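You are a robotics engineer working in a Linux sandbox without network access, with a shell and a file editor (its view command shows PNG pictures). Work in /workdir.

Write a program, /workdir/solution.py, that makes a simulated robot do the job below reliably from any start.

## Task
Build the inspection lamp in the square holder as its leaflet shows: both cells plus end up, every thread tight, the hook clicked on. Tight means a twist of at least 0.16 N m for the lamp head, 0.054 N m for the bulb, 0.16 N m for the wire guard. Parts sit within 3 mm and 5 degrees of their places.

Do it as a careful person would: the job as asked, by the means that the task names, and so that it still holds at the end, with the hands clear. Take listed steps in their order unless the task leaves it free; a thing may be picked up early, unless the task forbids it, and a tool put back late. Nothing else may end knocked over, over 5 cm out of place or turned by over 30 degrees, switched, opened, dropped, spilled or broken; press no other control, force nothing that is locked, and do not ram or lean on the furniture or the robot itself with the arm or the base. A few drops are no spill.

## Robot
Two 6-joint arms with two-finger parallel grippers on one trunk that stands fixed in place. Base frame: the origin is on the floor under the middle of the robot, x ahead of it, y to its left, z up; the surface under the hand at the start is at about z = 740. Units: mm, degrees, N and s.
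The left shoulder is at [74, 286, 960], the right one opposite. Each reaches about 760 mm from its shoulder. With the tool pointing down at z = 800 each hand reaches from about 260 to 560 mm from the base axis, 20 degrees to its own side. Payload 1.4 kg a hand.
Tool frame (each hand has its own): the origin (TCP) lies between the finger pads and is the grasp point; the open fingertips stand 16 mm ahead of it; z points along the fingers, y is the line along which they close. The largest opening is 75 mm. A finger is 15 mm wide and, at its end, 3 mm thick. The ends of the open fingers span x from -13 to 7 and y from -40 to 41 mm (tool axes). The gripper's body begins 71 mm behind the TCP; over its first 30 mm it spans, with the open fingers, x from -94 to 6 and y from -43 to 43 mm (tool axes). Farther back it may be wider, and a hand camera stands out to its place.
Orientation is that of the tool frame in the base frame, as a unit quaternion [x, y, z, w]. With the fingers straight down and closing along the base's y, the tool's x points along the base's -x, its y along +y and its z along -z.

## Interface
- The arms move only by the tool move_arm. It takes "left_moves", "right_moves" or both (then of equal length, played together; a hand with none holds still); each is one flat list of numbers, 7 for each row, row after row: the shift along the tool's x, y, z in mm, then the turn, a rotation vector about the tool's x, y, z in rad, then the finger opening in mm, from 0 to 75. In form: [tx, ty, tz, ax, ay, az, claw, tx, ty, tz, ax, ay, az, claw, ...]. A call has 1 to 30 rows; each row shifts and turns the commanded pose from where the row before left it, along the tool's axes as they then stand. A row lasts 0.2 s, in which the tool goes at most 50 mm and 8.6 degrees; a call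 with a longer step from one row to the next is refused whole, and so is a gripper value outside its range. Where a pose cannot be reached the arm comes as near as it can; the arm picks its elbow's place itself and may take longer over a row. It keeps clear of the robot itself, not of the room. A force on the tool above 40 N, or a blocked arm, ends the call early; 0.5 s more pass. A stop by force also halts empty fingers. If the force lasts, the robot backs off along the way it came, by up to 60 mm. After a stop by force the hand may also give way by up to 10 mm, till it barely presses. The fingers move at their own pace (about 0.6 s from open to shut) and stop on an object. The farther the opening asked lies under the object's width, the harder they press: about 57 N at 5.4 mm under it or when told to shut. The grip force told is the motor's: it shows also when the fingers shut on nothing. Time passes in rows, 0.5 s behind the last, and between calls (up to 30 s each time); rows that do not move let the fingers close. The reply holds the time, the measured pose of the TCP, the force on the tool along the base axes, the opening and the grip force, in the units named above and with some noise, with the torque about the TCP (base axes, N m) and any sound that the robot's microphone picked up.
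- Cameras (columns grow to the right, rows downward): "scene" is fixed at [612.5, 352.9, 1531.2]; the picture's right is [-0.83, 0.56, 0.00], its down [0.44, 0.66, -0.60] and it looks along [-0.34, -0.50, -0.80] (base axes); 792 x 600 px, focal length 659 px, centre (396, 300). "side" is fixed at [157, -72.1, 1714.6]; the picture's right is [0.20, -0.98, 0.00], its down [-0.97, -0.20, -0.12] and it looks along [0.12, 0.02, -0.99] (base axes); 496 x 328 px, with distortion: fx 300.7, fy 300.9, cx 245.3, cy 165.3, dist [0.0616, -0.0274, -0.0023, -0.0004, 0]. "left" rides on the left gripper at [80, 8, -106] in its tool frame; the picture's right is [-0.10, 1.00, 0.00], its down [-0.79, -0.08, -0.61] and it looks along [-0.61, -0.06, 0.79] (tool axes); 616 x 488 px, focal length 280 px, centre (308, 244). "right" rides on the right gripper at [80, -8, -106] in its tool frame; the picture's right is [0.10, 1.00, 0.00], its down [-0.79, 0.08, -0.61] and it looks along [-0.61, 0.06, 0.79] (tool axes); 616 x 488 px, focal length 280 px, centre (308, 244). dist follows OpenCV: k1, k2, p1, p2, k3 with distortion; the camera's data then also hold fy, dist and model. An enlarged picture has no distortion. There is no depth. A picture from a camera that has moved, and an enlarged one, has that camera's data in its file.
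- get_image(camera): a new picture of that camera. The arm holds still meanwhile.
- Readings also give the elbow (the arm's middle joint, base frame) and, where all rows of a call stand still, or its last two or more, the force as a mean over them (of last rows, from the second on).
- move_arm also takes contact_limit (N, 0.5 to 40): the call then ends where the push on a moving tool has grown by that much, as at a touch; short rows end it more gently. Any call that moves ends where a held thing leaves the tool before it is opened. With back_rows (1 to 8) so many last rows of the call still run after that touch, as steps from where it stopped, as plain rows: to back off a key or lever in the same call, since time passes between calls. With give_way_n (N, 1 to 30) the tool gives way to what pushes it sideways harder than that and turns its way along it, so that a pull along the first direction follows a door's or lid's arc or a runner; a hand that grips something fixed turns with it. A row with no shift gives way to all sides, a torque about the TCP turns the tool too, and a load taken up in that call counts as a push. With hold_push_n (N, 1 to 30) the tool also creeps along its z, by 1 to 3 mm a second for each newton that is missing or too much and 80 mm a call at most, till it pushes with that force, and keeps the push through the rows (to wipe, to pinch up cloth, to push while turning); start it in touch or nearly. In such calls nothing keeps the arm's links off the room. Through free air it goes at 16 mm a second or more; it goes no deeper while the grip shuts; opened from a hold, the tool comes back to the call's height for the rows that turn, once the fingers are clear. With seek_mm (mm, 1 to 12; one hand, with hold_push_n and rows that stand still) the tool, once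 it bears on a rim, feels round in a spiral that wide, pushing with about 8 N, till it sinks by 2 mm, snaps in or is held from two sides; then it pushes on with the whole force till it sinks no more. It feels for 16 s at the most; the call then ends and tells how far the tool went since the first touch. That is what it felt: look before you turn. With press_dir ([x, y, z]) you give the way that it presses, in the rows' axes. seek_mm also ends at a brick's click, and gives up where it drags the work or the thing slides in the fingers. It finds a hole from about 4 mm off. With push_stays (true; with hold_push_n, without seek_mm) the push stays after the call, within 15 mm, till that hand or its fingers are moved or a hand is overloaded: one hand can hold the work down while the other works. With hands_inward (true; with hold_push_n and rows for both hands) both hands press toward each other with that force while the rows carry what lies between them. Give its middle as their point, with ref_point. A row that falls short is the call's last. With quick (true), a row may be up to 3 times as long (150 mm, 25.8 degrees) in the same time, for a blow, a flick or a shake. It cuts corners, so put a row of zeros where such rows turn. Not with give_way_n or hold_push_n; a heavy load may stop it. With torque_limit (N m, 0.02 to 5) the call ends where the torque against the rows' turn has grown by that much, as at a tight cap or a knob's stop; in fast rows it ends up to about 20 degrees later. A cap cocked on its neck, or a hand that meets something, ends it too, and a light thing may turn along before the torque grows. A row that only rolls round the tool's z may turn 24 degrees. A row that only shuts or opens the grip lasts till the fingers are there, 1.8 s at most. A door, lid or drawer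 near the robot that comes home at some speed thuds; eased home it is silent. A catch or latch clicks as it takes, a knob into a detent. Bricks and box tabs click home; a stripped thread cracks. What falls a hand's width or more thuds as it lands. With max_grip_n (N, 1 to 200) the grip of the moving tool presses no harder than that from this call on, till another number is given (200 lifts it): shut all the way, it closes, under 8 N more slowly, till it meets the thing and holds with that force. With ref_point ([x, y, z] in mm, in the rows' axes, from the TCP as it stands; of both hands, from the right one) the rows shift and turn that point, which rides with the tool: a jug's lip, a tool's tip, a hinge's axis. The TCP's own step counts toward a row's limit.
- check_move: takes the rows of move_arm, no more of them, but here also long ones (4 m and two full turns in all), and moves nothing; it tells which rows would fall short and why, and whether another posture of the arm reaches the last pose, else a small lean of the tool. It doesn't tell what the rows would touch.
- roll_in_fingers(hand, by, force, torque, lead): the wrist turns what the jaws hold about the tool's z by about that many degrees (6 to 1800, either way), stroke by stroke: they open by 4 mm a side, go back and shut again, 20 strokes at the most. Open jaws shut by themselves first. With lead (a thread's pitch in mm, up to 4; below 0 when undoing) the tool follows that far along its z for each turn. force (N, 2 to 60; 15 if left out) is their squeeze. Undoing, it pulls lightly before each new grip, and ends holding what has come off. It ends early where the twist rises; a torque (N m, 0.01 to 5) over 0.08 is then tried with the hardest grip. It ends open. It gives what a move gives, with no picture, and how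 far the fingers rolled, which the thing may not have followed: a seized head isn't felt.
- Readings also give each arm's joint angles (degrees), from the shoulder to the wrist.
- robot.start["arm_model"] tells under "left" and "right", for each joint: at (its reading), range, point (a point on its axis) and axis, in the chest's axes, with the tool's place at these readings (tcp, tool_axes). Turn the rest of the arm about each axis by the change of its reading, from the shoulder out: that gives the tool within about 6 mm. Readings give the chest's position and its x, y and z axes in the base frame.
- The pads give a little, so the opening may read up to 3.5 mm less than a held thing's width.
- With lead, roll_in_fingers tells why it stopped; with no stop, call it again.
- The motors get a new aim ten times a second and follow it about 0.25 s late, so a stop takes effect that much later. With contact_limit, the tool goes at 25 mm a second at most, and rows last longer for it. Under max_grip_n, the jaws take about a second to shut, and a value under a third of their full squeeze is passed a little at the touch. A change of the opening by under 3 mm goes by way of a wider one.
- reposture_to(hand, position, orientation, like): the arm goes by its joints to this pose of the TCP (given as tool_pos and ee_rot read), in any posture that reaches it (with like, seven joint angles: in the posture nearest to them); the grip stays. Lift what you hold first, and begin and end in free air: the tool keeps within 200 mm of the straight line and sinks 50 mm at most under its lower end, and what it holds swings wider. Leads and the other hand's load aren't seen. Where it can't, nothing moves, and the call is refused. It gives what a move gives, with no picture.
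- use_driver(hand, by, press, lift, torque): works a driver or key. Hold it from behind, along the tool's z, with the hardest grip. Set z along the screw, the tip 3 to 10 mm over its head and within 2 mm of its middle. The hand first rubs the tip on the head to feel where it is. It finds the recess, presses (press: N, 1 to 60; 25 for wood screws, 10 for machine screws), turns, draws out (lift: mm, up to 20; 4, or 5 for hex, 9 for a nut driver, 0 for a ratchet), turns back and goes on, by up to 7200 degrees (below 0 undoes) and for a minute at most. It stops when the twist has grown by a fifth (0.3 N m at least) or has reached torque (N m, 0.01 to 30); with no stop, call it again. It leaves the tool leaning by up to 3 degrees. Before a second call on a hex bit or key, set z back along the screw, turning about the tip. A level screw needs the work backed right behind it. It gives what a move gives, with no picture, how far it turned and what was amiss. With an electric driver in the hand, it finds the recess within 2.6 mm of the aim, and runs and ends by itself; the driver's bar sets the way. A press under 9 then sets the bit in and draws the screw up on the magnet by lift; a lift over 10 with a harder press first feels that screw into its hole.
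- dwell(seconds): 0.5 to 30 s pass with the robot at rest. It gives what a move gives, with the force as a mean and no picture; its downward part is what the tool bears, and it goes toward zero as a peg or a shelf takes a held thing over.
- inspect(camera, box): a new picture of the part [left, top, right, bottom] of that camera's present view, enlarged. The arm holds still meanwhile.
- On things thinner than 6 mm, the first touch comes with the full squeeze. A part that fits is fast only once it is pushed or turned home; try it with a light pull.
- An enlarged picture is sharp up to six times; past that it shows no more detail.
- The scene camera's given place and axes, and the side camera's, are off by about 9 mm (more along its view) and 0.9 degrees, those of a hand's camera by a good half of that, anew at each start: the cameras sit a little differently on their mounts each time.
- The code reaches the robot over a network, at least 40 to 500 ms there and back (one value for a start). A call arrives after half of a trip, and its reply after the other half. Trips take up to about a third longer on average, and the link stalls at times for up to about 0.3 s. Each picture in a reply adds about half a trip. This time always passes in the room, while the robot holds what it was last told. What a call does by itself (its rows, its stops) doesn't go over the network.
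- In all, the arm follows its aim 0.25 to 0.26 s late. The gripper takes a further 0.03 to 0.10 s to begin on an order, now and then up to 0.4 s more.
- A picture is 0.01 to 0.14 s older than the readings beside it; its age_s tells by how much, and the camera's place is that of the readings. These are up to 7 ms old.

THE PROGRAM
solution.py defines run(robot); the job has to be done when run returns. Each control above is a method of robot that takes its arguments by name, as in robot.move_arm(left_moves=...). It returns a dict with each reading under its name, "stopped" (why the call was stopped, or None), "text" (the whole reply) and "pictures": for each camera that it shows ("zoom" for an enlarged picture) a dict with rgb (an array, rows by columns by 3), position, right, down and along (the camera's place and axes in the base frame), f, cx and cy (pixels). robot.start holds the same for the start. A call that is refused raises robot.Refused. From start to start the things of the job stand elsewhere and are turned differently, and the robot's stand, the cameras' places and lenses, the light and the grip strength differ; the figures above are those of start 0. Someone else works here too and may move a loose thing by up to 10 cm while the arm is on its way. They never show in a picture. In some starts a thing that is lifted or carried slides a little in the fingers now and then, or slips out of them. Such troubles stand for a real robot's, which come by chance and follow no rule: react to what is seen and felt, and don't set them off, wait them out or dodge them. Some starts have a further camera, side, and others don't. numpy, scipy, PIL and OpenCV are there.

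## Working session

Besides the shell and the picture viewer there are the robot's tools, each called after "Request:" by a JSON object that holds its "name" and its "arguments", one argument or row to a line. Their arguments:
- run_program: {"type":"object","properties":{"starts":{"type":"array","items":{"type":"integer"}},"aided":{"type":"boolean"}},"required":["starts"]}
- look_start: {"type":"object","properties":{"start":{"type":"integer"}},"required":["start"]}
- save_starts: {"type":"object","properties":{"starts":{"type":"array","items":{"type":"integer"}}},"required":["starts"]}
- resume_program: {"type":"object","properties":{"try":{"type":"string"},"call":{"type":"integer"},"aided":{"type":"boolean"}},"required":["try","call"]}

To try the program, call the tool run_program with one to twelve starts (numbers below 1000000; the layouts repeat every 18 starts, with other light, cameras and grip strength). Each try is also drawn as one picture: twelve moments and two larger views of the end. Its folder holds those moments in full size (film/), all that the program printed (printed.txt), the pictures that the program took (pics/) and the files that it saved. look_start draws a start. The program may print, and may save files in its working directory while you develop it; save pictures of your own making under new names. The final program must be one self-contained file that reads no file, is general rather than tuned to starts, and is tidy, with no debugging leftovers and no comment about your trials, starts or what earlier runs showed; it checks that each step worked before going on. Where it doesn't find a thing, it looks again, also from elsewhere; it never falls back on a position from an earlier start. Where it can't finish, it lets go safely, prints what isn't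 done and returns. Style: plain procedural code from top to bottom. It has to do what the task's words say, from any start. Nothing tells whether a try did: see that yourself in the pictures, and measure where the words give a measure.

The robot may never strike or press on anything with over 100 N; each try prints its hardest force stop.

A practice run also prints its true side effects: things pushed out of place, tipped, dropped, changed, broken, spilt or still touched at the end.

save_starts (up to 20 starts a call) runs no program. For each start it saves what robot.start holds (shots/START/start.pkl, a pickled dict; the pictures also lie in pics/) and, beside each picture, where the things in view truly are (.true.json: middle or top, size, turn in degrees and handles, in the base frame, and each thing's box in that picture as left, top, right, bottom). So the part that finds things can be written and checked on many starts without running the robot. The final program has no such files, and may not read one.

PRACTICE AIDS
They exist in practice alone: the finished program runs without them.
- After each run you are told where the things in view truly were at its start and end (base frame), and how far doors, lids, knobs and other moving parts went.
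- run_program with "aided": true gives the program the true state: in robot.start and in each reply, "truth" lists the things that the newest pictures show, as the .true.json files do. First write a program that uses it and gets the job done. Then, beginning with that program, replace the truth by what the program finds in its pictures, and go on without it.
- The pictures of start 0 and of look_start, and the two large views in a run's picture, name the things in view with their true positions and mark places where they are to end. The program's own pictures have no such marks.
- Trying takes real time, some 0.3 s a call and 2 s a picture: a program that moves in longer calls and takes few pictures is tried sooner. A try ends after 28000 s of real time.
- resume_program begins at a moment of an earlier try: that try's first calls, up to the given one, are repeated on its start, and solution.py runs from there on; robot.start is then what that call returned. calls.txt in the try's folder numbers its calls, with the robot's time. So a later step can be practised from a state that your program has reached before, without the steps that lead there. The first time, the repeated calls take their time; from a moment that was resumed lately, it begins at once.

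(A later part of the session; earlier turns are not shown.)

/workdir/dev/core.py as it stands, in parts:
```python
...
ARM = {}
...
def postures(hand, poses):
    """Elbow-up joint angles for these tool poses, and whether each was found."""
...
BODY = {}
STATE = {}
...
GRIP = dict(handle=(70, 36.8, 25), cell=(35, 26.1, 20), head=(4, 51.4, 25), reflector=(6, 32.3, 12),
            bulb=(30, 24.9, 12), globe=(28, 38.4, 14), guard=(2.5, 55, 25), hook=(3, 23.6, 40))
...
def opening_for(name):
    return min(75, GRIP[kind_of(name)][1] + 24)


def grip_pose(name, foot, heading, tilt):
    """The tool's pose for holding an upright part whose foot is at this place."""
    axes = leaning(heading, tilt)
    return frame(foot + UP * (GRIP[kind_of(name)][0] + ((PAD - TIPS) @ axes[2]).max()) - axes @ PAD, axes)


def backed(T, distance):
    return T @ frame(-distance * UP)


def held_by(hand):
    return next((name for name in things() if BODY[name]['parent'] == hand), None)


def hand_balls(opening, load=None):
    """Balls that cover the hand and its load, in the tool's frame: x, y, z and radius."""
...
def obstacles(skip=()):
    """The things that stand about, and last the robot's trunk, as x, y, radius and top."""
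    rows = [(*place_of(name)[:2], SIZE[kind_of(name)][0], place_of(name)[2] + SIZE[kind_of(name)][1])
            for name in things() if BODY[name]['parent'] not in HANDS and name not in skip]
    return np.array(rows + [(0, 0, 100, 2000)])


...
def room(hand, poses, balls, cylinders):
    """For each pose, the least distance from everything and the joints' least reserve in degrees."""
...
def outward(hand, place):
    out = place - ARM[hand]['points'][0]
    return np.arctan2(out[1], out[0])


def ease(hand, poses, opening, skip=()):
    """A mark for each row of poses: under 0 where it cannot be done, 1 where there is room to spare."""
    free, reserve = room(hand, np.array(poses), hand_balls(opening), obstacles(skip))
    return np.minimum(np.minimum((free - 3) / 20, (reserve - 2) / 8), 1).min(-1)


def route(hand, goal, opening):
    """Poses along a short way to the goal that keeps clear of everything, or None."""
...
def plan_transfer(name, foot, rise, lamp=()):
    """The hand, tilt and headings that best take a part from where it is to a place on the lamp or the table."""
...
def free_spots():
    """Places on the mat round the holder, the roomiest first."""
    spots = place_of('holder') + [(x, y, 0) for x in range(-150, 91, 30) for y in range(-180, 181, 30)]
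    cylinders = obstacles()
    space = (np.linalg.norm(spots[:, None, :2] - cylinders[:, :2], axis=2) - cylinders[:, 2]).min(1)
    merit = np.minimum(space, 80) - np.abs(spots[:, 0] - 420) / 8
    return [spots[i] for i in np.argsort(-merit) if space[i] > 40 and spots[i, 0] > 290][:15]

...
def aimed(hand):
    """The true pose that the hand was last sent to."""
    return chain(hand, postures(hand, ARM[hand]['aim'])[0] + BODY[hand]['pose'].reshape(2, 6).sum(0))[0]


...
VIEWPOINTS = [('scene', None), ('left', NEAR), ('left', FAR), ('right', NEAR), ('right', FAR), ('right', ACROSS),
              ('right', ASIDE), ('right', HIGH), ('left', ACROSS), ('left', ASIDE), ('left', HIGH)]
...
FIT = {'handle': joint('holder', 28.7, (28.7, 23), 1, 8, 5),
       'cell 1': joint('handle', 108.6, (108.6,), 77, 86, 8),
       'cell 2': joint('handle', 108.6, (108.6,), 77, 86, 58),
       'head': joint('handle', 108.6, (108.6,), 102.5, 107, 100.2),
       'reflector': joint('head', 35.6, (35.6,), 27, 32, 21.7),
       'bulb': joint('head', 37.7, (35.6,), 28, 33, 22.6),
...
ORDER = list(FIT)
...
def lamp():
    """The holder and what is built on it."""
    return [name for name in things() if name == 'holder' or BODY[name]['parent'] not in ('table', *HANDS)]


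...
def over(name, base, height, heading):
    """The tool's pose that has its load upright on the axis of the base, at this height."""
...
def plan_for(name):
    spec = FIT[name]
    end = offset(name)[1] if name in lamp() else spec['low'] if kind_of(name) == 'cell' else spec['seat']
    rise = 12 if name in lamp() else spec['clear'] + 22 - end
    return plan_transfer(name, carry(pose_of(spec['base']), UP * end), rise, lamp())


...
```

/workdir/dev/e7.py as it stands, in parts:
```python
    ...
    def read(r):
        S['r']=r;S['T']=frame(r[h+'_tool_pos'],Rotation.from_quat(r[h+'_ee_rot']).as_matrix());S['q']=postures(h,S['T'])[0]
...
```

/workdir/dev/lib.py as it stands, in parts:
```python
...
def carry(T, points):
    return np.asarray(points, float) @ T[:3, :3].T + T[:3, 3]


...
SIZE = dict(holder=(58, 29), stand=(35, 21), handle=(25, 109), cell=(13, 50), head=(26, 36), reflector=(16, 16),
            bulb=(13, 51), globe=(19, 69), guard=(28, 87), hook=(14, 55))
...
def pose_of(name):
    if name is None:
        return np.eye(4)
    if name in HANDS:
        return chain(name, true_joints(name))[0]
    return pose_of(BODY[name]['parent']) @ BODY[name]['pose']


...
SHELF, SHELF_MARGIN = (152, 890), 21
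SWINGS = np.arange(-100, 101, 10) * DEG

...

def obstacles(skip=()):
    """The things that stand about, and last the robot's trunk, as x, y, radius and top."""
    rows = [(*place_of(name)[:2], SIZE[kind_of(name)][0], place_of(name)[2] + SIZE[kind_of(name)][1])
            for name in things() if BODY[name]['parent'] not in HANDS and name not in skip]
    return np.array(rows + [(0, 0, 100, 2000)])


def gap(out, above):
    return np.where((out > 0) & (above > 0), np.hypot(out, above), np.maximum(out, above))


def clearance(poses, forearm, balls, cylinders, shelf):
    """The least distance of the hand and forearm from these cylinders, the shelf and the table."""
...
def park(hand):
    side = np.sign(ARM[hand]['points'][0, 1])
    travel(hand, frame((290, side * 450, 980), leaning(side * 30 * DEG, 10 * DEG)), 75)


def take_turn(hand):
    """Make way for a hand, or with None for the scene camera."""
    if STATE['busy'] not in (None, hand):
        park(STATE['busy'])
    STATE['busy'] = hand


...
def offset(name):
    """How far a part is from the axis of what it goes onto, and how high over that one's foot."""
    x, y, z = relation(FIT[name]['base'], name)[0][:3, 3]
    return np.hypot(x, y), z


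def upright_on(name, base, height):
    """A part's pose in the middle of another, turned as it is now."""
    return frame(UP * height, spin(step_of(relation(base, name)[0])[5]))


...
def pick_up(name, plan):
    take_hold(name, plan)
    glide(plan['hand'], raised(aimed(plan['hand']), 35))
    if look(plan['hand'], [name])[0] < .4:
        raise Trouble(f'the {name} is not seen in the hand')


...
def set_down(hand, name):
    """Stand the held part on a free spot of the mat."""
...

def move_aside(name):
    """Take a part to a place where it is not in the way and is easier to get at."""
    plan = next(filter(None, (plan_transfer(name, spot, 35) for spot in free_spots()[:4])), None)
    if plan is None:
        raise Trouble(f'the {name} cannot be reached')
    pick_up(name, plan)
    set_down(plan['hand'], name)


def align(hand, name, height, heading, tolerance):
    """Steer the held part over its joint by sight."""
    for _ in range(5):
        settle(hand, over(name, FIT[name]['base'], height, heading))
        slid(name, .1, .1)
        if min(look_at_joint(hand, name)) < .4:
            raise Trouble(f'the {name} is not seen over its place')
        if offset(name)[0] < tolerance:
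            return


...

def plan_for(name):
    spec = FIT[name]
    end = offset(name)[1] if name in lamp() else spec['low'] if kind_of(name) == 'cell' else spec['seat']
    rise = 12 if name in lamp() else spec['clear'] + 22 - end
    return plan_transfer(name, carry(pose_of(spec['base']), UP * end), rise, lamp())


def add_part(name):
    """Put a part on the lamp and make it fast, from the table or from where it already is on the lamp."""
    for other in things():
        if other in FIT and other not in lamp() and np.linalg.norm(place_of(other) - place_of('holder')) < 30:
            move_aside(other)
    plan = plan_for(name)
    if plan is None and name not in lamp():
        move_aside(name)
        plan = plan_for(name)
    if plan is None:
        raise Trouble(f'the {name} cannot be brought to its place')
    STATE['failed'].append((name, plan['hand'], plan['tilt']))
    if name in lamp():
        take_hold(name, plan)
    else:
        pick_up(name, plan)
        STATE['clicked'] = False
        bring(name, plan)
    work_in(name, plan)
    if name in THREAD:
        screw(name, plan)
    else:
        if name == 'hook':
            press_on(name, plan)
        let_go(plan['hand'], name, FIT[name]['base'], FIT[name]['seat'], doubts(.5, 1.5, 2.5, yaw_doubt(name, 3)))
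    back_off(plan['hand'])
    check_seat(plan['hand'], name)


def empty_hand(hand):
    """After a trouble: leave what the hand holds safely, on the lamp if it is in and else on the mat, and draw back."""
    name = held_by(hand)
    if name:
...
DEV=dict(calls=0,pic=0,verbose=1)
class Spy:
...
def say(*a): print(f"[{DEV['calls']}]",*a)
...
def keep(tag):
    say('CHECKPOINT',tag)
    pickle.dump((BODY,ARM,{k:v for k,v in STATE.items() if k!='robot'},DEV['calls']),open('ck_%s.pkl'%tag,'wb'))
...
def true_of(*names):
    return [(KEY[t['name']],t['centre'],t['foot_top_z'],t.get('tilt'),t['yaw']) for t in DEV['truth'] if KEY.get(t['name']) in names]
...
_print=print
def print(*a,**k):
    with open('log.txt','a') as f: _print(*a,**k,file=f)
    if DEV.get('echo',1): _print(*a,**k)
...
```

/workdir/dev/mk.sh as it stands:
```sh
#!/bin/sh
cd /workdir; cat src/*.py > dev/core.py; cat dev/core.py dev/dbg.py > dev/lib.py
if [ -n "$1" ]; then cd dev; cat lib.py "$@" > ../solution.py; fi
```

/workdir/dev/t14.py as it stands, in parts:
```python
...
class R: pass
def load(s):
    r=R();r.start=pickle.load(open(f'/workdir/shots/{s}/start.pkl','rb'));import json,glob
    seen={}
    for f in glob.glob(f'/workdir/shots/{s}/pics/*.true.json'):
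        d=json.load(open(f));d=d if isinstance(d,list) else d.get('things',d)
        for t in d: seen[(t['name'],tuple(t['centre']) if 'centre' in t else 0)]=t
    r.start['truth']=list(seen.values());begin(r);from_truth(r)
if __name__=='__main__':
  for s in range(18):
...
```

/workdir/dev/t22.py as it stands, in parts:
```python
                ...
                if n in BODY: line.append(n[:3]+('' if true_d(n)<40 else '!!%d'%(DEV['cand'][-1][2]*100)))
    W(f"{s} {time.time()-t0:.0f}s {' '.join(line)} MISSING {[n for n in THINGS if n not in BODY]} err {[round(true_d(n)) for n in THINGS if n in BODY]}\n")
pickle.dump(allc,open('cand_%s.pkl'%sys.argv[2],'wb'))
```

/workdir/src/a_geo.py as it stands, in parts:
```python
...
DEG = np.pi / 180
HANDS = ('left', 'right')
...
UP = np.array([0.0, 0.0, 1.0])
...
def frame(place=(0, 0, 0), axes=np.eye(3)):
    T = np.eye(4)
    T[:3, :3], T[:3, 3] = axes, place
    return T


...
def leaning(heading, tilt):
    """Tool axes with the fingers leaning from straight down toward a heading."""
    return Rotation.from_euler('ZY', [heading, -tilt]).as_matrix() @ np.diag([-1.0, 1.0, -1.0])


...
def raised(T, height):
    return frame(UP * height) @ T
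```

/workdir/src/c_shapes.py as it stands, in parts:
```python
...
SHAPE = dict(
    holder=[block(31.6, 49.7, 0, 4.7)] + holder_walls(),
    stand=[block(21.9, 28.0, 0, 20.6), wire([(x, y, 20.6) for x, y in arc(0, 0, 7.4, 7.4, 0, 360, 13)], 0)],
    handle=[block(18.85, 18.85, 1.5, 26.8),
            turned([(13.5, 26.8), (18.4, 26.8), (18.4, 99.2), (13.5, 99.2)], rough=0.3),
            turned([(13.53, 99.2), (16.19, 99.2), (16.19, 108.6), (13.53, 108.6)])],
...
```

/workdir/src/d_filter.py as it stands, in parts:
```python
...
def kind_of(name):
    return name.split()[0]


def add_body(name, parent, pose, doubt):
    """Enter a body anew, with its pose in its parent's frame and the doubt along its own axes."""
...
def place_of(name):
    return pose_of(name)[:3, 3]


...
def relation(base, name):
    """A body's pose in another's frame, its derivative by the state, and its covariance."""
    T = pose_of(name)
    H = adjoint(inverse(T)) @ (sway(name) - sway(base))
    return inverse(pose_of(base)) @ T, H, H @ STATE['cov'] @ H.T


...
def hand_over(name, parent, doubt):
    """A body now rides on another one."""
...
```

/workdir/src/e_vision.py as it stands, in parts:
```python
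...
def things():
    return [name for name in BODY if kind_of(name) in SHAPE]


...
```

```bash
cd /workdir/dev; cat > w.py <<'EOF'
import traceback
DEV['echo']=0
def rel(base,name):
    T,_,C=relation(base,name);R=T[:3,:3]
    return 'at %s tilt %s sd %s'%(T[:3,3].round(2),(R[:2,2]/DEG).round(1),np.sqrt((R@C[:3,:3]@R.T).diagonal()).round(2))
def tr(*n):
    try: return ' '.join('%s%s z%s t%s y%s'%(a,b[:2],c[0],d,e) for a,b,c,d,e in true_of(*n))
    except Exception: return ''
def _wrap(fn,after=None,before=None):
    f=globals()[fn]
    def g(*a,**k):
        if before: before(*a,**k)
        r=f(*a,**k)
        if after: after(r,*a,**k)
        return r
    globals()[fn]=g
def _plan(p): return None if p is None else '%s tilt %d pick %d put %d swing %d..%d'%(p['hand'],round(p['tilt']/DEG),p['pick']/DEG,p['put']/DEG,p['swing'][0]/DEG,p['swing'][1]/DEG)
_wrap('look_at_joint',lambda r,h,n:say('joint',h,n,np.round(r,2),rel(FIT[n]['base'],n),'|',tr(kind_of(n)) if n[:4]!='cell' else ''))
_wrap('jiggle',lambda r,h,g,rad:say('jiggle r',rad,held_by(h),rel(FIT[held_by(h)]['base'],held_by(h))[:48] if FIT[held_by(h)]['base'] in BODY else '',DEV['last'].get(h+'_contact_force')))
_wrap('grip',lambda r,h,o,f=200:say('gripped',ARM[h]['opening'],r[h+'_gripper_force']) if not o else 0)
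_wrap('plan_transfer',lambda r,n,f,*a:say('PLAN',n,place_of(n).round(),'->',f.round(),_plan(r),'cpu %d'%time.process_time()))
_wrap('search',lambda r,s,n:say('FOUND',n,s[0][0]['camera'],place_of(n).round(),'|',tr(kind_of(n))) if n in BODY else 0)
_wrap('seen_at',lambda r,c,n,*a:say('seen_at',n,r))
_wrap('go_to_viewpoint',lambda r,c,l:say('viewpoint',c,l,r,'t',DEV.get('t'),'cpu %d'%time.process_time()))
for _n in ('move_aside','set_down','empty_hand','find_again','screw','work_in','press_on','check_seat','bring','pick_up','park'):
    _wrap(_n,before=lambda *a,_n=_n:say('>>',_n,[x for x in a if isinstance(x,str)],'t',DEV.get('t')))
def _ck(n):
    DEV['k']=DEV.get('k',0)+1;say('PART',n,'t',DEV.get('t'));keep('%d'%DEV['calls'])
_wrap('add_part',lambda r,n:say('DONE',n),_ck)
_T=Trouble
class Trouble(_T):
    def __init__(s,m): _T.__init__(s,m);say('TROUBLE',m,'|',tr(*[k for k in SHAPE if k in m]))
_run=run
def run(robot):
    try: _run(Spy(robot))
    except BaseException:
        print(traceback.format_exc());_print(traceback.format_exc()[-600:])
    L=open('log.txt').read().split('\n')
    _print('; '.join(l.split('TROUBLE')[1].split('|')[0].strip() for l in L if 'TROUBLE' in l)[:400],'||',[l for l in L if l.startswith('The ')],'t',DEV.get('t'))
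EOF
cat > t26.py <<'EOF'
from t14 import *
W=sys.stdout.write
def pl(p): return None if p is None else '%s t%d pk%d pt%d sw%d'%(p['hand'][0],round(p['tilt']/DEG),p['pick']/DEG,p['put']/DEG,round((p['swing'][0]-p['swing'][1])/DEG))
def put_hand(hand,T,opening=75):
    ARM[hand].update(aim=T,read=T,q=postures(hand,T)[0],opening=opening)
def parked(hand):
    side=np.sign(ARM[hand]['points'][0,1]);return frame((290, side * 450, 980), leaning(side * 30 * DEG, 10 * DEG))
for s in map(int,sys.argv[1:]):
    load(s);t0=time.time();out=[]
    for h in HANDS:
        if route(h,parked(h),75) is None: out.append('NOPARK '+h)
        put_hand(h,parked(h))
    for cam,lk in VIEWPOINTS[1:]:
        (x, y, z, heading, tilt), side = lk, np.sign(ARM[cam]['points'][0, 1]);ok=0
        for up in (0,50):
            goal = frame((x, side * y, z + up), leaning(side * heading * DEG, tilt * DEG))
            if ease(cam, [goal], 75) > .3 and route(cam, goal, 75) is not None: ok=1+up//50;break
        out.append(str(ok))
    def aside(n):
        p=None
        for spot in free_spots()[:4]:
            p=plan_transfer(n,spot,35)
            if p: break
        out.append('ASIDE %s %s %s'%(n,pl(p),spot[:2].round()))
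        if p: BODY[n]['pose']=frame((*spot[:2],0),BODY[n]['pose'][:3,:3])
    for name in ORDER:
        if name not in BODY: out.append(name+' missing');add_body(name,FIT[name]['base'],frame(UP*FIT[name]['seat']),np.ones(6)*.01);continue
        for other in things():
            if other in FIT and other not in lamp() and np.linalg.norm(place_of(other) - place_of('holder')) < 30: aside(other)
        p=plan_for(name)
        if p is None: aside(name);p=plan_for(name)
        out.append(f'{name}: {pl(p)}')
        if p:
            h=p['hand']
            if STATE['busy'] not in (None,h):
                o=STATE['busy']
                if route(o,parked(o),75) is None: out.append('NOPARK')
                put_hand(o,parked(o))
            STATE['busy']=h
            put_hand(h,grip_pose(name,place_of(name),p['pick'],p['tilt']),GRIP[kind_of(name)][1]);hand_over(name,h,np.zeros(6))
            put_hand(h,raised(aimed(h),35),GRIP[kind_of(name)][1]);sp=FIT[name]
            if route(h,over(name,sp['base'],sp['clear']+22,p['put']),GRIP[kind_of(name)][1]) is None: out.append('NOROUTE')
            put_hand(h,backed(over(name,sp['base'],sp['low'],p['put']),60),opening_for(name))
        add_body(name,FIT[name]['base'],frame(UP*FIT[name]['seat']),np.ones(6)*.01)
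    W(f'{s} {time.time()-t0:.0f}s '+' | '.join(out)+'\n');sys.stdout.flush()
EOF
./mk.sh; export OMP_NUM_THREADS=1 OPENBLAS_NUM_THREADS=1; (timeout 550 python3 t26.py 0 1 2 3 4 5 6 7 8 > o1.txt 2>&1 &  timeout 550 python3 t26.py 9 10 11 12 13 14 15 16 17 > o2.txt 2>&1; wait); cat o1.txt o2.txt
```

```text
0 9s 1 | 1 | 1 | 1 | 1 | 1 | 0 | 1 | 1 | 0 | ASIDE bulb r t25 pk37 pt57 sw0 [305.  92.] | handle: r t25 pk48 pt38 sw0 | cell 1: r t25 pk65 pt38 sw0 | cell 2: r t45 pk114 pt38 sw0 | head: r t25 pk50 pt38 sw120 | reflector: r t25 pk15 pt38 sw0 | bulb: r t25 pk57 pt38 sw120 | ASIDE globe r t-10 pk50 pt14 sw0 [ 425. -208.] | globe: r t25 pk14 pt38 sw0 | guard: l t35 pk-106 pt-49 sw120 | hook: l t25 pk-92 pt-49 sw0
1 8s 1 | 1 | 1 | 1 | 1 | 1 | 0 | 1 | 1 | 0 | handle: r t25 pk24 pt30 sw0 | cell 1: l t25 pk-14 pt-41 sw0 | cell 2: l t25 pk-17 pt-41 sw0 | head: l t30 pk-29 pt-41 sw120 | reflector: r t15 pk118 pt30 sw0 | bulb: r t45 pk28 pt30 sw120 | globe: r t25 pk52 pt30 sw0 | guard: r t35 pk8 pt30 sw120 | hook: r t35 pk34 pt30 sw0
2 13s 1 | 1 | 1 | 1 | 1 | 1 | 0 | 1 | 1 | 0 | handle: l t25 pk-46 pt-39 sw0 | cell 1: l t25 pk-15 pt-49 sw0 | ASIDE cell 2 r t-20 pk18 pt-51 sw0 [ 455. -238.] | cell 2: r t25 pk8 pt38 sw0 | ASIDE head None [ 305. -238.] | head: None | reflector: r t15 pk5 pt38 sw0 | bulb: r t25 pk20 pt38 sw120 | ASIDE globe None [455. 122.] | globe: None | guard: r t35 pk103 pt38 sw120 | hook: r t25 pk53 pt38 sw0
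3 6s 1 | 1 | 1 | 1 | 1 | 1 | 0 | 1 | 1 | 0 | handle: l t40 pk-6 pt-42 sw0 | cell 1: l t25 pk-16 pt-32 sw0 | cell 2: l t25 pk-33 pt-32 sw0 | head: l t25 pk-7 pt-32 sw120 | reflector: r t35 pk53 pt40 sw0 | bulb: l t25 pk-20 pt-32 sw120 | globe: l t25 pk-56 pt-32 sw0 | guard: l t35 pk-5 pt-32 sw120 | hook: l t25 pk43 pt-32 sw0
4 6s 1 | 1 | 1 | 1 | 1 | 1 | 0 | 1 | 1 | 0 | handle: l t25 pk7 pt-44 sw0 | cell 1: l t25 pk-17 pt-34 sw0 | cell 2: l t25 pk-25 pt-34 sw0 | head: l t35 pk-11 pt-34 sw120 | reflector: l t25 pk-39 pt-34 sw0 | bulb: r t40 pk0 pt32 sw120 | globe: l t30 pk-19 pt-34 sw0 | guard: l t35 pk-58 pt-34 sw120 | hook: r t30 pk21 pt32 sw0
5 6s 1 | 1 | 1 | 1 | 1 | 1 | 0 | 1 | 1 | 0 | handle: r t25 pk55 pt39 sw0 | cell 1: l t25 pk-4 pt-40 sw0 | cell 2: l t25 pk-37 pt-40 sw0 | head: l t25 pk-31 pt-40 sw120 | reflector: l t25 pk-12 pt-40 sw0 | bulb: l t25 pk-54 pt-40 sw120 | globe: r t35 pk48 pt39 sw0 | guard: r t35 pk18 pt39 sw120 | hook: l t30 pk-32 pt-40 sw0
6 6s 1 | 1 | 1 | 1 | 1 | 1 | 0 | 1 | 1 | 0 | handle: r t25 pk45 pt28 sw0 | cell 1: r t40 pk18 pt28 sw0 | cell 2: r t25 pk72 pt28 sw0 | head: r t25 pk50 pt28 sw120 | reflector: r t35 pk38 pt28 sw0 | bulb: r t25 pk13 pt28 sw120 | globe: r t25 pk41 pt28 sw0 | guard: r t35 pk-34 pt28 sw120 | hook: r t25 pk-43 pt28 sw0
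7 9s 1 | 1 | 1 | 1 | 1 | 1 | 0 | 1 | 1 | 0 | handle: r t25 pk38 pt48 sw0 | cell 1: r t25 pk56 pt38 sw0 | ASIDE cell 2 l t-20 pk-32 pt44 sw0 [425. 122.] | cell 2: r t25 pk49 pt38 sw0 | head: l t25 pk-12 pt-49 sw120 | reflector: l t35 pk-76 pt-49 sw0 | bulb: l t25 pk-78 pt-49 sw120 | globe: l t25 pk-63 pt-49 sw0 | guard: l t35 pk-49 pt-49 sw120 | ASIDE hook r t-25 pk-26 pt-35 sw0 [ 425. -208.] | hook: r t25 pk14 pt38 sw0
8 7s 1 | 1 | 1 | 1 | 1 | 1 | 0 | 1 | 1 | 0 | ASIDE bulb l t25 pk-23 pt-7 sw0 [485. 242.] | handle: l t35 pk-6 pt-34 sw0 | cell 1: l t25 pk0 pt-24 sw0 | cell 2: l t25 pk-24 pt-24 sw0 | head: l t25 pk-18 pt-24 sw120 | reflector: l t25 pk-8 pt-24 sw0 | bulb: l t30 pk-7 pt-24 sw120 | globe: l t35 pk-16 pt-24 sw0 | guard: l t35 pk-62 pt-24 sw120 | hook: l t25 pk-50 pt-24 sw0
9 6s 1 | 1 | 1 | 1 | 1 | 1 | 0 | 1 | 1 | 0 | handle: l t25 pk-86 pt-26 sw0 | cell 1: l t25 pk2 pt-36 sw0 | cell 2: l t25 pk-33 pt-36 sw0 | head: l t35 pk-20 pt-36 sw120 | reflector: l t25 pk-20 pt-36 sw0 | bulb: l t40 pk-42 pt-36 sw120 | globe: l t20 pk-9 pt-36 sw0 | guard: l t35 pk-47 pt-36 sw120 | hook: r t45 pk106 pt43 sw0
10 7s 1 | 1 | 1 | 1 | 1 | 1 | 0 | 1 | 1 | 0 | handle: r t25 pk34 pt35 sw0 | cell 1: l t25 pk-15 pt-37 sw0 | cell 2: l t25 pk-29 pt-37 sw0 | head: l t25 pk-17 pt-37 sw120 | reflector: l t25 pk-112 pt-37 sw0 | bulb: r t35 pk45 pt35 sw120 | globe: l t30 pk-107 pt-37 sw0 | guard: r t35 pk13 pt35 sw120 | hook: l t25 pk-35 pt-37 sw0
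11 5s 1 | 1 | 1 | 1 | 1 | 1 | 0 | 1 | 1 | 0 | handle: l t25 pk-51 pt-43 sw0 | cell 1: l t25 pk-28 pt-53 sw0 | cell 2: l t25 pk-87 pt-53 sw0 | head: l t20 pk-143 pt-53 sw120 | reflector: l t30 pk-32 pt-53 sw0 | bulb: l t30 pk-39 pt-53 sw120 | globe: r t25 pk-6 pt32 sw0 | guard: r t35 pk-1 pt32 sw120 | hook: r t40 pk88 pt32 sw0
12 7s 1 | 1 | 1 | 1 | 1 | 1 | 0 | 1 | 1 | 0 | handle: l t25 pk-10 pt-42 sw0 | cell 1: l t25 pk3 pt-32 sw0 | cell 2: l t30 pk-63 pt-32 sw0 | head: l t25 pk-5 pt-32 sw120 | reflector: l t35 pk-58 pt-32 sw0 | bulb: l t25 pk-11 pt-32 sw120 | globe: l t40 pk-15 pt-32 sw0 | guard: r t35 pk15 pt40 sw120 | hook: r t30 pk67 pt40 sw0
13 7s 1 | 1 | 1 | 1 | 1 | 1 | 0 | 1 | 1 | 0 | handle: l t25 pk-11 pt-40 sw0 | cell 1: l t25 pk-19 pt-30 sw0 | cell 2: l t25 pk-46 pt-30 sw0 | head: r t25 pk157 pt47 sw120 | reflector: r t30 pk35 pt47 sw0 | bulb: r t35 pk65 pt47 sw120 | globe: r t30 pk45 pt47 sw0 | guard: r t35 pk22 pt47 sw120 | hook: r t30 pk79 pt47 sw0
14 10s 1 | 1 | 1 | 1 | 1 | 1 | 0 | 1 | 1 | 0 | handle: l t25 pk-22 pt-46 sw0 | cell 1: l t25 pk-68 pt-36 sw0 | cell 2: l t25 pk-80 pt-36 sw0 | ASIDE head l t-5 pk21 pt-53 sw0 [505. 192.] | head: l t25 pk-13 pt-36 sw120 | reflector: l t25 pk-38 pt-36 sw0 | bulb: l t25 pk-12 pt-36 sw120 | globe: l t45 pk-148 pt-36 sw0 | guard: l t35 pk-21 pt-36 sw120 | hook: l t25 pk-46 pt-36 sw0
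15 7s 1 | 1 | 1 | 1 | 1 | 1 | 0 | 1 | 1 | 0 | handle: r t25 pk21 pt35 sw0 | cell 1: l t25 pk-20 pt-37 sw0 | cell 2: l t25 pk-97 pt-37 sw0 | head: l t25 pk-22 pt-37 sw120 | reflector: l t25 pk-55 pt-37 sw0 | bulb: l t30 pk-24 pt-37 sw120 | globe: r t25 pk11 pt35 sw0 | guard: r t35 pk9 pt35 sw120 | hook: r t25 pk61 pt35 sw0
16 6s 1 | 1 | 1 | 1 | 1 | 1 | 0 | 1 | 1 | 0 | handle: l t25 pk-26 pt-22 sw0 | cell 1: l t25 pk-17 pt-32 sw0 | cell 2: l t25 pk-51 pt-32 sw0 | head: l t25 pk-5 pt-32 sw120 | reflector: l t25 pk-46 pt-32 sw0 | bulb: l t25 pk-58 pt-32 sw120 | globe: l t25 pk-50 pt-32 sw0 | guard: r t35 pk38 pt40 sw120 | hook: r t30 pk41 pt40 sw0
17 5s 1 | 1 | 1 | 1 | 1 | 1 | 0 | 1 | 1 | 0 | handle: r t25 pk21 pt30 sw0 | cell 1: r t40 pk43 pt30 sw0 | cell 2: r t40 pk52 pt30 sw0 | head: r t25 pk59 pt30 sw120 | reflector: r t25 pk42 pt30 sw0 | bulb: r t35 pk3 pt30 sw120 | globe: r t35 pk88 pt30 sw0 | ASIDE guard None [435. 122.] | guard: None | hook: r t25 pk61 pt30 sw0
```

```bash
cd /workdir/dev; export OMP_NUM_THREADS=1 OPENBLAS_NUM_THREADS=1; cat > t27.py <<'EOF'
from t14 import *
W=sys.stdout.write
s=int(sys.argv[1]);load(s)
for n in things(): W(f'{n} {place_of(n).round()}\n')
for name in sys.argv[2:]:
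    for n in ORDER[:ORDER.index(name)]:
        add_body(n,FIT[n]['base'],frame(UP*FIT[n]['seat']),np.ones(6)*.01)
    p=place_of(name);W(name+'\n')
    for hand in HANDS:
        for tilt in range(-40,56,5):
            hs=outward(hand,p)+np.arange(-180,181,10)*DEG
            ways=[[T,backed(T,30),backed(T,60),raised(T,35)] for T in [grip_pose(name,p,h,tilt*DEG) for h in hs]]
            f,r=room(hand,np.array(ways),hand_balls(opening_for(name)),obstacles([name]));
            m=np.minimum(f.min(1)-3,(r.min(1)-2)*2.5);i=m.argmax()
            if m[i]>-12: W(f'  {hand} tilt {tilt} swing {-180+10*i} free {f[i].round()} res {r[i].round()}\n')
EOF
python3 t27.py 2 head globe; python3 t27.py 17 guard
```

```text
handle [512.  73. 740.]
cell 1 [368. 212. 740.]
cell 2 [198.  49. 740.]
reflector [414.  61. 740.]
globe [298. -37. 740.]
head [222. -28. 740.]
bulb [ 376. -179.  740.]
guard [ 460. -126.  740.]
hook [355.  92. 740.]
holder [365. -58. 740.]
stand [ 260. -148.  740.]
head
  left tilt -40 swing 130 free [-1.  7.  6.  1.] res [ 5. 10. 14.  5.]
  left tilt -35 swing 130 free [-4.  5. 12.  3.] res [ 4.  8. 12.  4.]
  left tilt -30 swing 130 free [-6.  3. 12.  3.] res [3. 6. 9. 3.]
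  left tilt -25 swing 130 free [-9.  1. 11.  1.] res [2. 5. 7. 2.]
  left tilt -15 swing 130 free [-8.  0.  3. -3.] res [-1.  0.  2. -1.]
  left tilt -10 swing 130 free [-6. -3. -1. -5.] res [-3. -2. -1. -3.]
  left tilt -5 swing 120 free [-8. -0.  2. -1.] res [6. 7. 7. 6.]
  left tilt 0 swing 120 free [-6. -4. -4. -4.] res [4. 4. 4. 4.]
  left tilt 25 swing -110 free [-8. -5. 16. -8.] res [ 1. -1. -3.  1.]
  left tilt 30 swing -100 free [-8.  7. 11. -8.] res [8. 6. 3. 8.]
  left tilt 35 swing -100 free [0. 8. 5. 0.] res [ 5.  2. -1.  5.]
  left tilt 40 swing -90 free [-4. -6. -4.  1.] res [12.  9.  5. 12.]
  right tilt -30 swing 20 free [-9. -6. -3. -9.] res [14.  7. -1. 10.]
  right tilt -25 swing 10 free [-6.  3.  8. -1.] res [20. 13.  6. 15.]
  right tilt -20 swing 10 free [-7.  0.  4. -3.] res [27. 21. 14. 22.]
  right tilt -15 swing 10 free [-7. -2.  0. -5.] res [34. 28. 22. 28.]
  right tilt -10 swing 0 free [-7.  0.  5. -0.] res [41. 35. 29. 35.]
  right tilt -5 swing 0 free [-7. -2. -1. -3.] res [48. 42. 36. 42.]
  right tilt 0 swing 0 free [-6. -6. -6. -6.] res [55. 49. 43. 48.]
  right tilt 40 swing 90 free [-3.  2. -1. -3.] res [10.  6.  2. 10.]
globe
  left tilt -40 swing 120 free [-3.  5. 14. -1.] res [15. 19. 23. 15.]
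  left tilt -35 swing 120 free [-3.  6. 12. -2.] res [14. 17. 21. 14.]
  left tilt -30 swing 130 free [-3. 10. 17.  4.] res [1. 3. 6. 1.]
  left tilt -25 swing -70 free [-2. 12.  5.  8.] res [21. 15.  8. 16.]
  left tilt -20 swing -80 free [-2.  6. -1. 10.] res [32. 27. 21. 27.]
  left tilt -15 swing -90 free [-2.  6. -1. 12.] res [40. 35. 30. 35.]
  left tilt -10 swing -100 free [-1. 10.  6. 15.] res [28. 29. 30. 28.]
  left tilt -5 swing -110 free [-0. 10. 19. 14.] res [16. 16. 17. 16.]
  left tilt 0 swing -110 free [-1. 12. 25. 14.] res [14. 14. 14. 14.]
  left tilt 5 swing -110 free [-1. 14. 17. 17.] res [12. 11. 11. 12.]
  left tilt 10 swing -110 free [-1.  8.  8. 14.] res [9. 9. 8. 9.]
  left tilt 15 swing -110 free [-0. -1. -0.  9.] res [7. 6. 5. 7.]
  left tilt 25 swing 20 free [-5. -2. -0.  7.] res [63. 61. 61. 65.]
  left tilt 30 swing 10 free [-5.  8. -1.  8.] res [56. 53. 52. 58.]
  left tilt 35 swing 0 free [-5. 20. 15.  8.] res [50. 46. 44. 52.]
  left tilt 40 swing 0 free [ 0. 21. 10. 17.] res [44. 40. 37. 46.]
  left tilt 45 swing -10 free [ 0. 25. 34. 15.] res [40. 35. 32. 41.]
  left tilt 50 swing -20 free [ 0. 21. 43. 11.] res [37. 33. 29. 38.]
  left tilt 55 swing -30 free [ 0. 17. 41.  8.] res [37. 33. 30. 38.]
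  right tilt -35 swing 60 free [-3. 22. 27. 12.] res [15.  8.  1. 10.]
  right tilt -30 swing 60 free [-3. 24. 29. 12.] res [21. 14.  7. 16.]
  right tilt -25 swing 80 free [-1.  8.  1. 16.] res [39. 32. 26. 33.]
  right tilt -20 swing 80 free [-0. 12.  6. 18.] res [41. 35. 29. 35.]
  right tilt -15 swing 80 free [ 1. 16. 11. 20.] res [44. 38. 32. 38.]
  right tilt -10 swing 80 free [ 0. 13. 17. 18.] res [46. 40. 34. 40.]
  right tilt -5 swing 80 free [-0. 12. 24. 16.] res [47. 42. 36. 42.]
  right tilt 0 swing 50 free [-1.  0.  5.  0.] res [47. 42. 36. 41.]
  right tilt 5 swing 60 free [-1.  0.  3.  3.] res [52. 46. 40. 45.]
  right tilt 10 swing 90 free [ 0.  6. 14.  7.] res [30. 29. 28. 30.]
  right tilt 15 swing 80 free [-0. -1. -1.  7.] res [38. 37. 35. 38.]
  right tilt 20 swing 90 free [-2. -7. -8.  5.] res [25. 23. 21. 25.]
  right tilt 25 swing -80 free [-4. -6. -2.  5.] res [33. 31. 28. 33.]
  right tilt 30 swing -90 free [-2.  3. -6. 11.] res [19. 16. 13. 19.]
  right tilt 35 swing -100 free [-3. 19.  8. 10.] res [ 4.  1. -1.  4.]
  right tilt 50 swing 10 free [-8. 18. 12.  3.] res [21. 17. 13. 22.]
  right tilt 55 swing 10 free [-3.  4. 10.  6.] res [17. 12.  8. 18.]
handle [ 484. -212.  740.]
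cell 1 [531. 145. 740.]
cell 2 [448. 203. 740.]
reflector [471.  75. 740.]
globe [ 516. -147.  740.]
head [334. 166. 740.]
bulb [573.  36. 740.]
guard [553. -66. 740.]
hook [ 399. -233.  740.]
holder [465. -58. 740.]
stand [ 360. -148.  740.]
guard
  right tilt 15 swing 0 free [ 2.  6. 10. 10.] res [23. 27. 29. 17.]
```

View /workdir/shots/2/pics/000_scene.png

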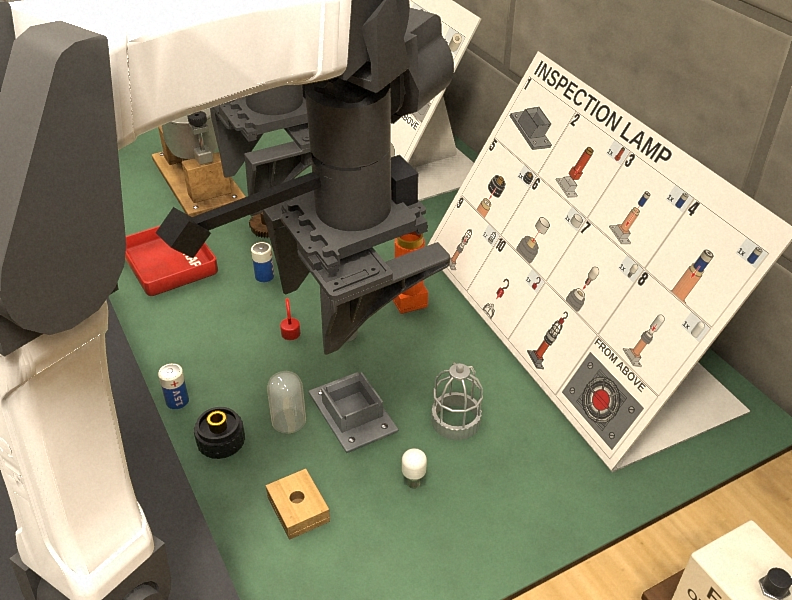

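```bash
cd /workdir; export OMP_NUM_THREADS=1 OPENBLAS_NUM_THREADS=1; python3 - <<'EOF'
import re
p='src/g_plan.py';s=open(p).read()
old=s[s.index('def obstacles'):s.index('def gap')]
new='''def obstacles(skip=()):
    """The things that stand about, and last the robot's trunk, as cylinders: x, y, radius and top."""
    rows = []
    for name in things():
        if BODY[name]['parent'] not in HANDS and name not in skip:
            for aside, radius, height in BULK.get(name, [(0, *SIZE[kind_of(name)])]):
                x, y, top = carry(pose_of(name), (0, aside, height))
                rows.append((x, y, radius, top))
    return np.array(rows + [(0, 0, 100, 2000)])


'''
s=s.replace(old,new)
s=s.replace('''SWINGS = np.arange''','''# The things that one cylinder fits badly, as several: their place along the thing's y, radius and height.
BULK = dict(holder=[(0, 34, 29), (-24, 37, 5), (24, 37, 5)], handle=[(0, 26, 27), (0, 19, 109)])
SWINGS = np.arange''')
s=s.replace("SWINGS = np.arange(-100, 101, 10) * DEG","SWINGS = np.arange(-130, 131, 10) * DEG")
open(p,'w').write(s)
p='src/j_steps.py';s=open(p).read()
old=s[s.index('def move_aside'):s.index('def align')]
new='''def move_aside(name):
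    """Take a part to a place where it is not in the way and is easier to get at. Tells whether that could be done."""
    plan = next(filter(None, (plan_transfer(name, spot, 35) for spot in free_spots()[:4])), None)
    if plan:
        STATE['moving'] = name
        STATE['failed'].append((name, plan['hand'], plan['tilt']))
        pick_up(name, plan)
        set_down(plan['hand'], name)
    return plan is not None


'''
s=s.replace(old,new)
old=s[s.index('def plan_for'):s.index("    STATE['failed'].append((name, plan['hand'], plan['tilt']))\n    if name in lamp():")]
new='''def plan_for(name):
    """The plan for putting a part on the lamp, as things will stand once the parts before it are on."""
    spec, present = FIT[name], dict(BODY)
    for earlier in set(ORDER[:ORDER.index(name)]) - set(lamp()):
        BODY[earlier] = dict(BODY[earlier], parent=FIT[earlier]['base'], pose=frame(UP * FIT[earlier]['seat']))
    end = offset(name)[1] if name in lamp() else spec['low'] if kind_of(name) == 'cell' else spec['seat']
    rise = 12 if name in lamp() else spec['clear'] + 22 - end
    plan = plan_transfer(name, carry(pose_of(spec['base']), UP * end), rise, lamp())
    BODY.update(present)
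    return plan


def apart(name, other):
    return np.linalg.norm((place_of(name) - place_of(other))[:2])


def make_way_for(name):
    """Give the plan for a part, or None. If need be, move that part or its nearest neighbours aside first."""
    for _ in range(3):
        plan = plan_for(name)
        near = sorted((apart(name, other), other) for other in ORDER if other not in lamp())
        if plan or not any(move_aside(other) for distance, other in near if distance < 130):
            return plan
    return plan_for(name)


def add_part(name):
    """Put a part on the lamp and make it fast, from the table or from where it already is on the lamp."""
    if lamp() == ['holder']:
        for other in ORDER:
            if apart(other, 'holder') < 30 and not move_aside(other):
                raise Trouble(f'the {other} cannot be taken out of the holder')
        for other in ORDER:
            make_way_for(other)
    plan = make_way_for(name)
    if plan is None:
        raise Trouble(f'the {name} cannot be brought to its place')
    STATE['moving'] = name
'''
s=s.replace(old,new)
open(p,'w').write(s)
EOF
cd dev; cat > t26.py <<'EOF'
import lib,sys,time
from t14 import *
W=sys.stdout.write
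def pl(p): return None if p is None else '%s t%d pk%d pt%d sw%d'%(p['hand'][0],round(p['tilt']/DEG),p['pick']/DEG,p['put']/DEG,round((p['swing'][0]-p['swing'][1])/DEG))
def put_hand(hand,T,opening=75):
    ARM[hand].update(aim=T,read=T,q=postures(hand,T)[0],opening=opening)
def parked(hand):
    side=np.sign(ARM[hand]['points'][0,1]);return frame((290, side * 450, 980), leaning(side * 30 * DEG, 10 * DEG))
out=[]
def travel_(h,goal,opening=None):
    if route(h,goal,max(opening or 0,ARM[h]['opening'])) is None: out.append('NOROUTE');
    put_hand(h,goal,opening or ARM[h]['opening'])
def pick_up_(name,p):
    h=p['hand'];lib.take_turn(h);out.append(f'{name}: {pl(p)}')
    travel_(h,backed(grip_pose(name,place_of(name),p['pick'],p['tilt']),60),opening_for(name))
    put_hand(h,grip_pose(name,place_of(name),p['pick'],p['tilt']),GRIP[kind_of(name)][1]);hand_over(name,h,np.zeros(6))
    put_hand(h,raised(aimed(h),35),GRIP[kind_of(name)][1])
def let_go_(hand,name,base,height,doubt):
    if base=='spot': out.append('ASIDE %s'%place_of('spot')[:2].round())
    add_body(name,base,upright_on(name,base,height),doubt);ARM[hand]['opening']=opening_for(name)
lib.travel=travel_;lib.pick_up=pick_up_;lib.let_go=let_go_
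lib.look=lambda c,n,p=None:[1]*len(n)
lib.settle=lambda h,g:put_hand(h,g,ARM[h]['opening'])
lib.jiggle=lambda h,g,r:put_hand(h,g,ARM[h]['opening'])
lib.play=lambda h,w,*a,**k:put_hand(h,w[-1],ARM[h]['opening'])
lib.align=lambda h,n,z,hd,t:put_hand(h,over(n,FIT[n]['base'],z,hd),ARM[h]['opening'])
lib.work_in=lambda n,p:put_hand(p['hand'],over(n,FIT[n]['base'],FIT[n]['low'],p['put']),ARM[p['hand']]['opening'])
lib.screw=lambda n,p:let_go_(p['hand'],n,FIT[n]['base'],FIT[n]['seat'],np.ones(6)*.01)
lib.press_on=lambda *a:0;lib.check_seat=lambda *a:0
if __name__=='__main__':
  for s in map(int,sys.argv[1:]):
    load(s);t0=time.time();out.clear()
    for h in HANDS: lib.park(h)
    try:
        for name in ORDER: lib.add_part(name)
        lib.take_turn(None)
    except Trouble as t: out.append('TROUBLE %s'%t)
    W(f'{s} {time.time()-t0:.0f}s '+' | '.join(out)+'\n');sys.stdout.flush()
EOF
./mk.sh;  (timeout 550 python3 t26.py 0 1 2 3 4 5 6 7 8 > o1.txt 2>&1 &  timeout 550 python3 t26.py 9 10 11 12 13 14 15 16 17 > o2.txt 2>&1; wait); cat o1.txt o2.txt | grep -E "ASIDE|TROUBLE|NOROUTE|Error|File"; cat o1.txt o2.txt | cut -c1-8 | tr '\n' ' '
```

```text
0 19s bulb: r t25 pk37 pt57 sw0 | ASIDE [305.  92.] | globe: r t-15 pk50 pt-45 sw0 | ASIDE [ 455. -118.] | handle: r t25 pk48 pt38 sw0 | cell 1: r t25 pk65 pt38 sw0 | cell 2: l t45 pk-141 pt-49 sw0 | head: l t25 pk-58 pt-49 sw120 | reflector: r t25 pk55 pt38 sw0 | bulb: r t20 pk57 pt38 sw120 | globe: r t25 pk54 pt38 sw0 | guard: l t35 pk-96 pt-49 sw120 | hook: l t25 pk-92 pt-49 sw0
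2 27s cell 2: r t-20 pk18 pt-51 sw0 | ASIDE [ 455. -238.] | globe: r t20 pk137 pt47 sw0 | ASIDE [455.   2.] | head: r t-25 pk39 pt-35 sw0 | ASIDE [ 305. -238.] | handle: r t30 pk29 pt38 sw0 | cell 1: r t30 pk58 pt38 sw0 | cell 2: r t25 pk8 pt38 sw0 | head: r t25 pk54 pt38 sw120 | reflector: l t25 pk-34 pt-49 sw0 | bulb: l t25 pk-46 pt-49 sw120 | globe: l t25 pk-57 pt-49 sw0 | guard: r t35 pk43 pt38 sw120 | hook: r t25 pk53 pt38 sw0
7 14s cell 2: r t-20 pk15 pt-52 sw0 | ASIDE [ 455. -178.] | hook: l t-25 pk45 pt55 sw0 | ASIDE [455.   2.] | handle: l t25 pk-48 pt-39 sw0 | cell 1: l t25 pk-33 pt-49 sw0 | cell 2: r t25 pk-2 pt38 sw0 | head: l t25 pk-12 pt-49 sw120 | reflector: l t25 pk-76 pt-49 sw0 | bulb: l t25 pk-18 pt-49 sw120 | globe: l t25 pk-63 pt-49 sw0 | guard: l t35 pk-49 pt-49 sw120 | hook: l t35 pk-107 pt-49 sw0
8 12s bulb: l t25 pk-23 pt-7 sw0 | ASIDE [485. 242.] | handle: l t35 pk-6 pt-34 sw0 | cell 1: l t25 pk0 pt-24 sw0 | cell 2: l t25 pk-24 pt-24 sw0 | head: l t40 pk-78 pt-24 sw120 | reflector: l t25 pk-8 pt-24 sw0 | bulb: l t30 pk-7 pt-24 sw120 | globe: l t35 pk-16 pt-24 sw0 | guard: l t35 pk-62 pt-24 sw120 | hook: l t25 pk-50 pt-24 sw0
17 11s guard: l t35 pk-36 pt-37 sw0 | ASIDE [375.  62.] | handle: r t25 pk21 pt30 sw0 | cell 1: l t25 pk-18 pt-41 sw0 | cell 2: l t25 pk-14 pt-41 sw0 | head: l t30 pk-46 pt-41 sw120 | reflector: l t40 pk-98 pt-41 sw0 | bulb: l t40 pk-37 pt-41 sw120 | globe: r t45 pk68 pt30 sw0 | guard: r t35 pk48 pt30 sw120 | hook: r t25 pk61 pt30 sw0
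0 19s bu 1 15s ha 2 27s ce 3 14s ha 4 11s ha 5 11s ha 6 11s ha 7 14s ce 8 12s bu 9 19s ha 10 15s h 11 16s h 12 13s h 13 10s h 14 13s h 15 10s h 16 10s h 17 11s g 
```

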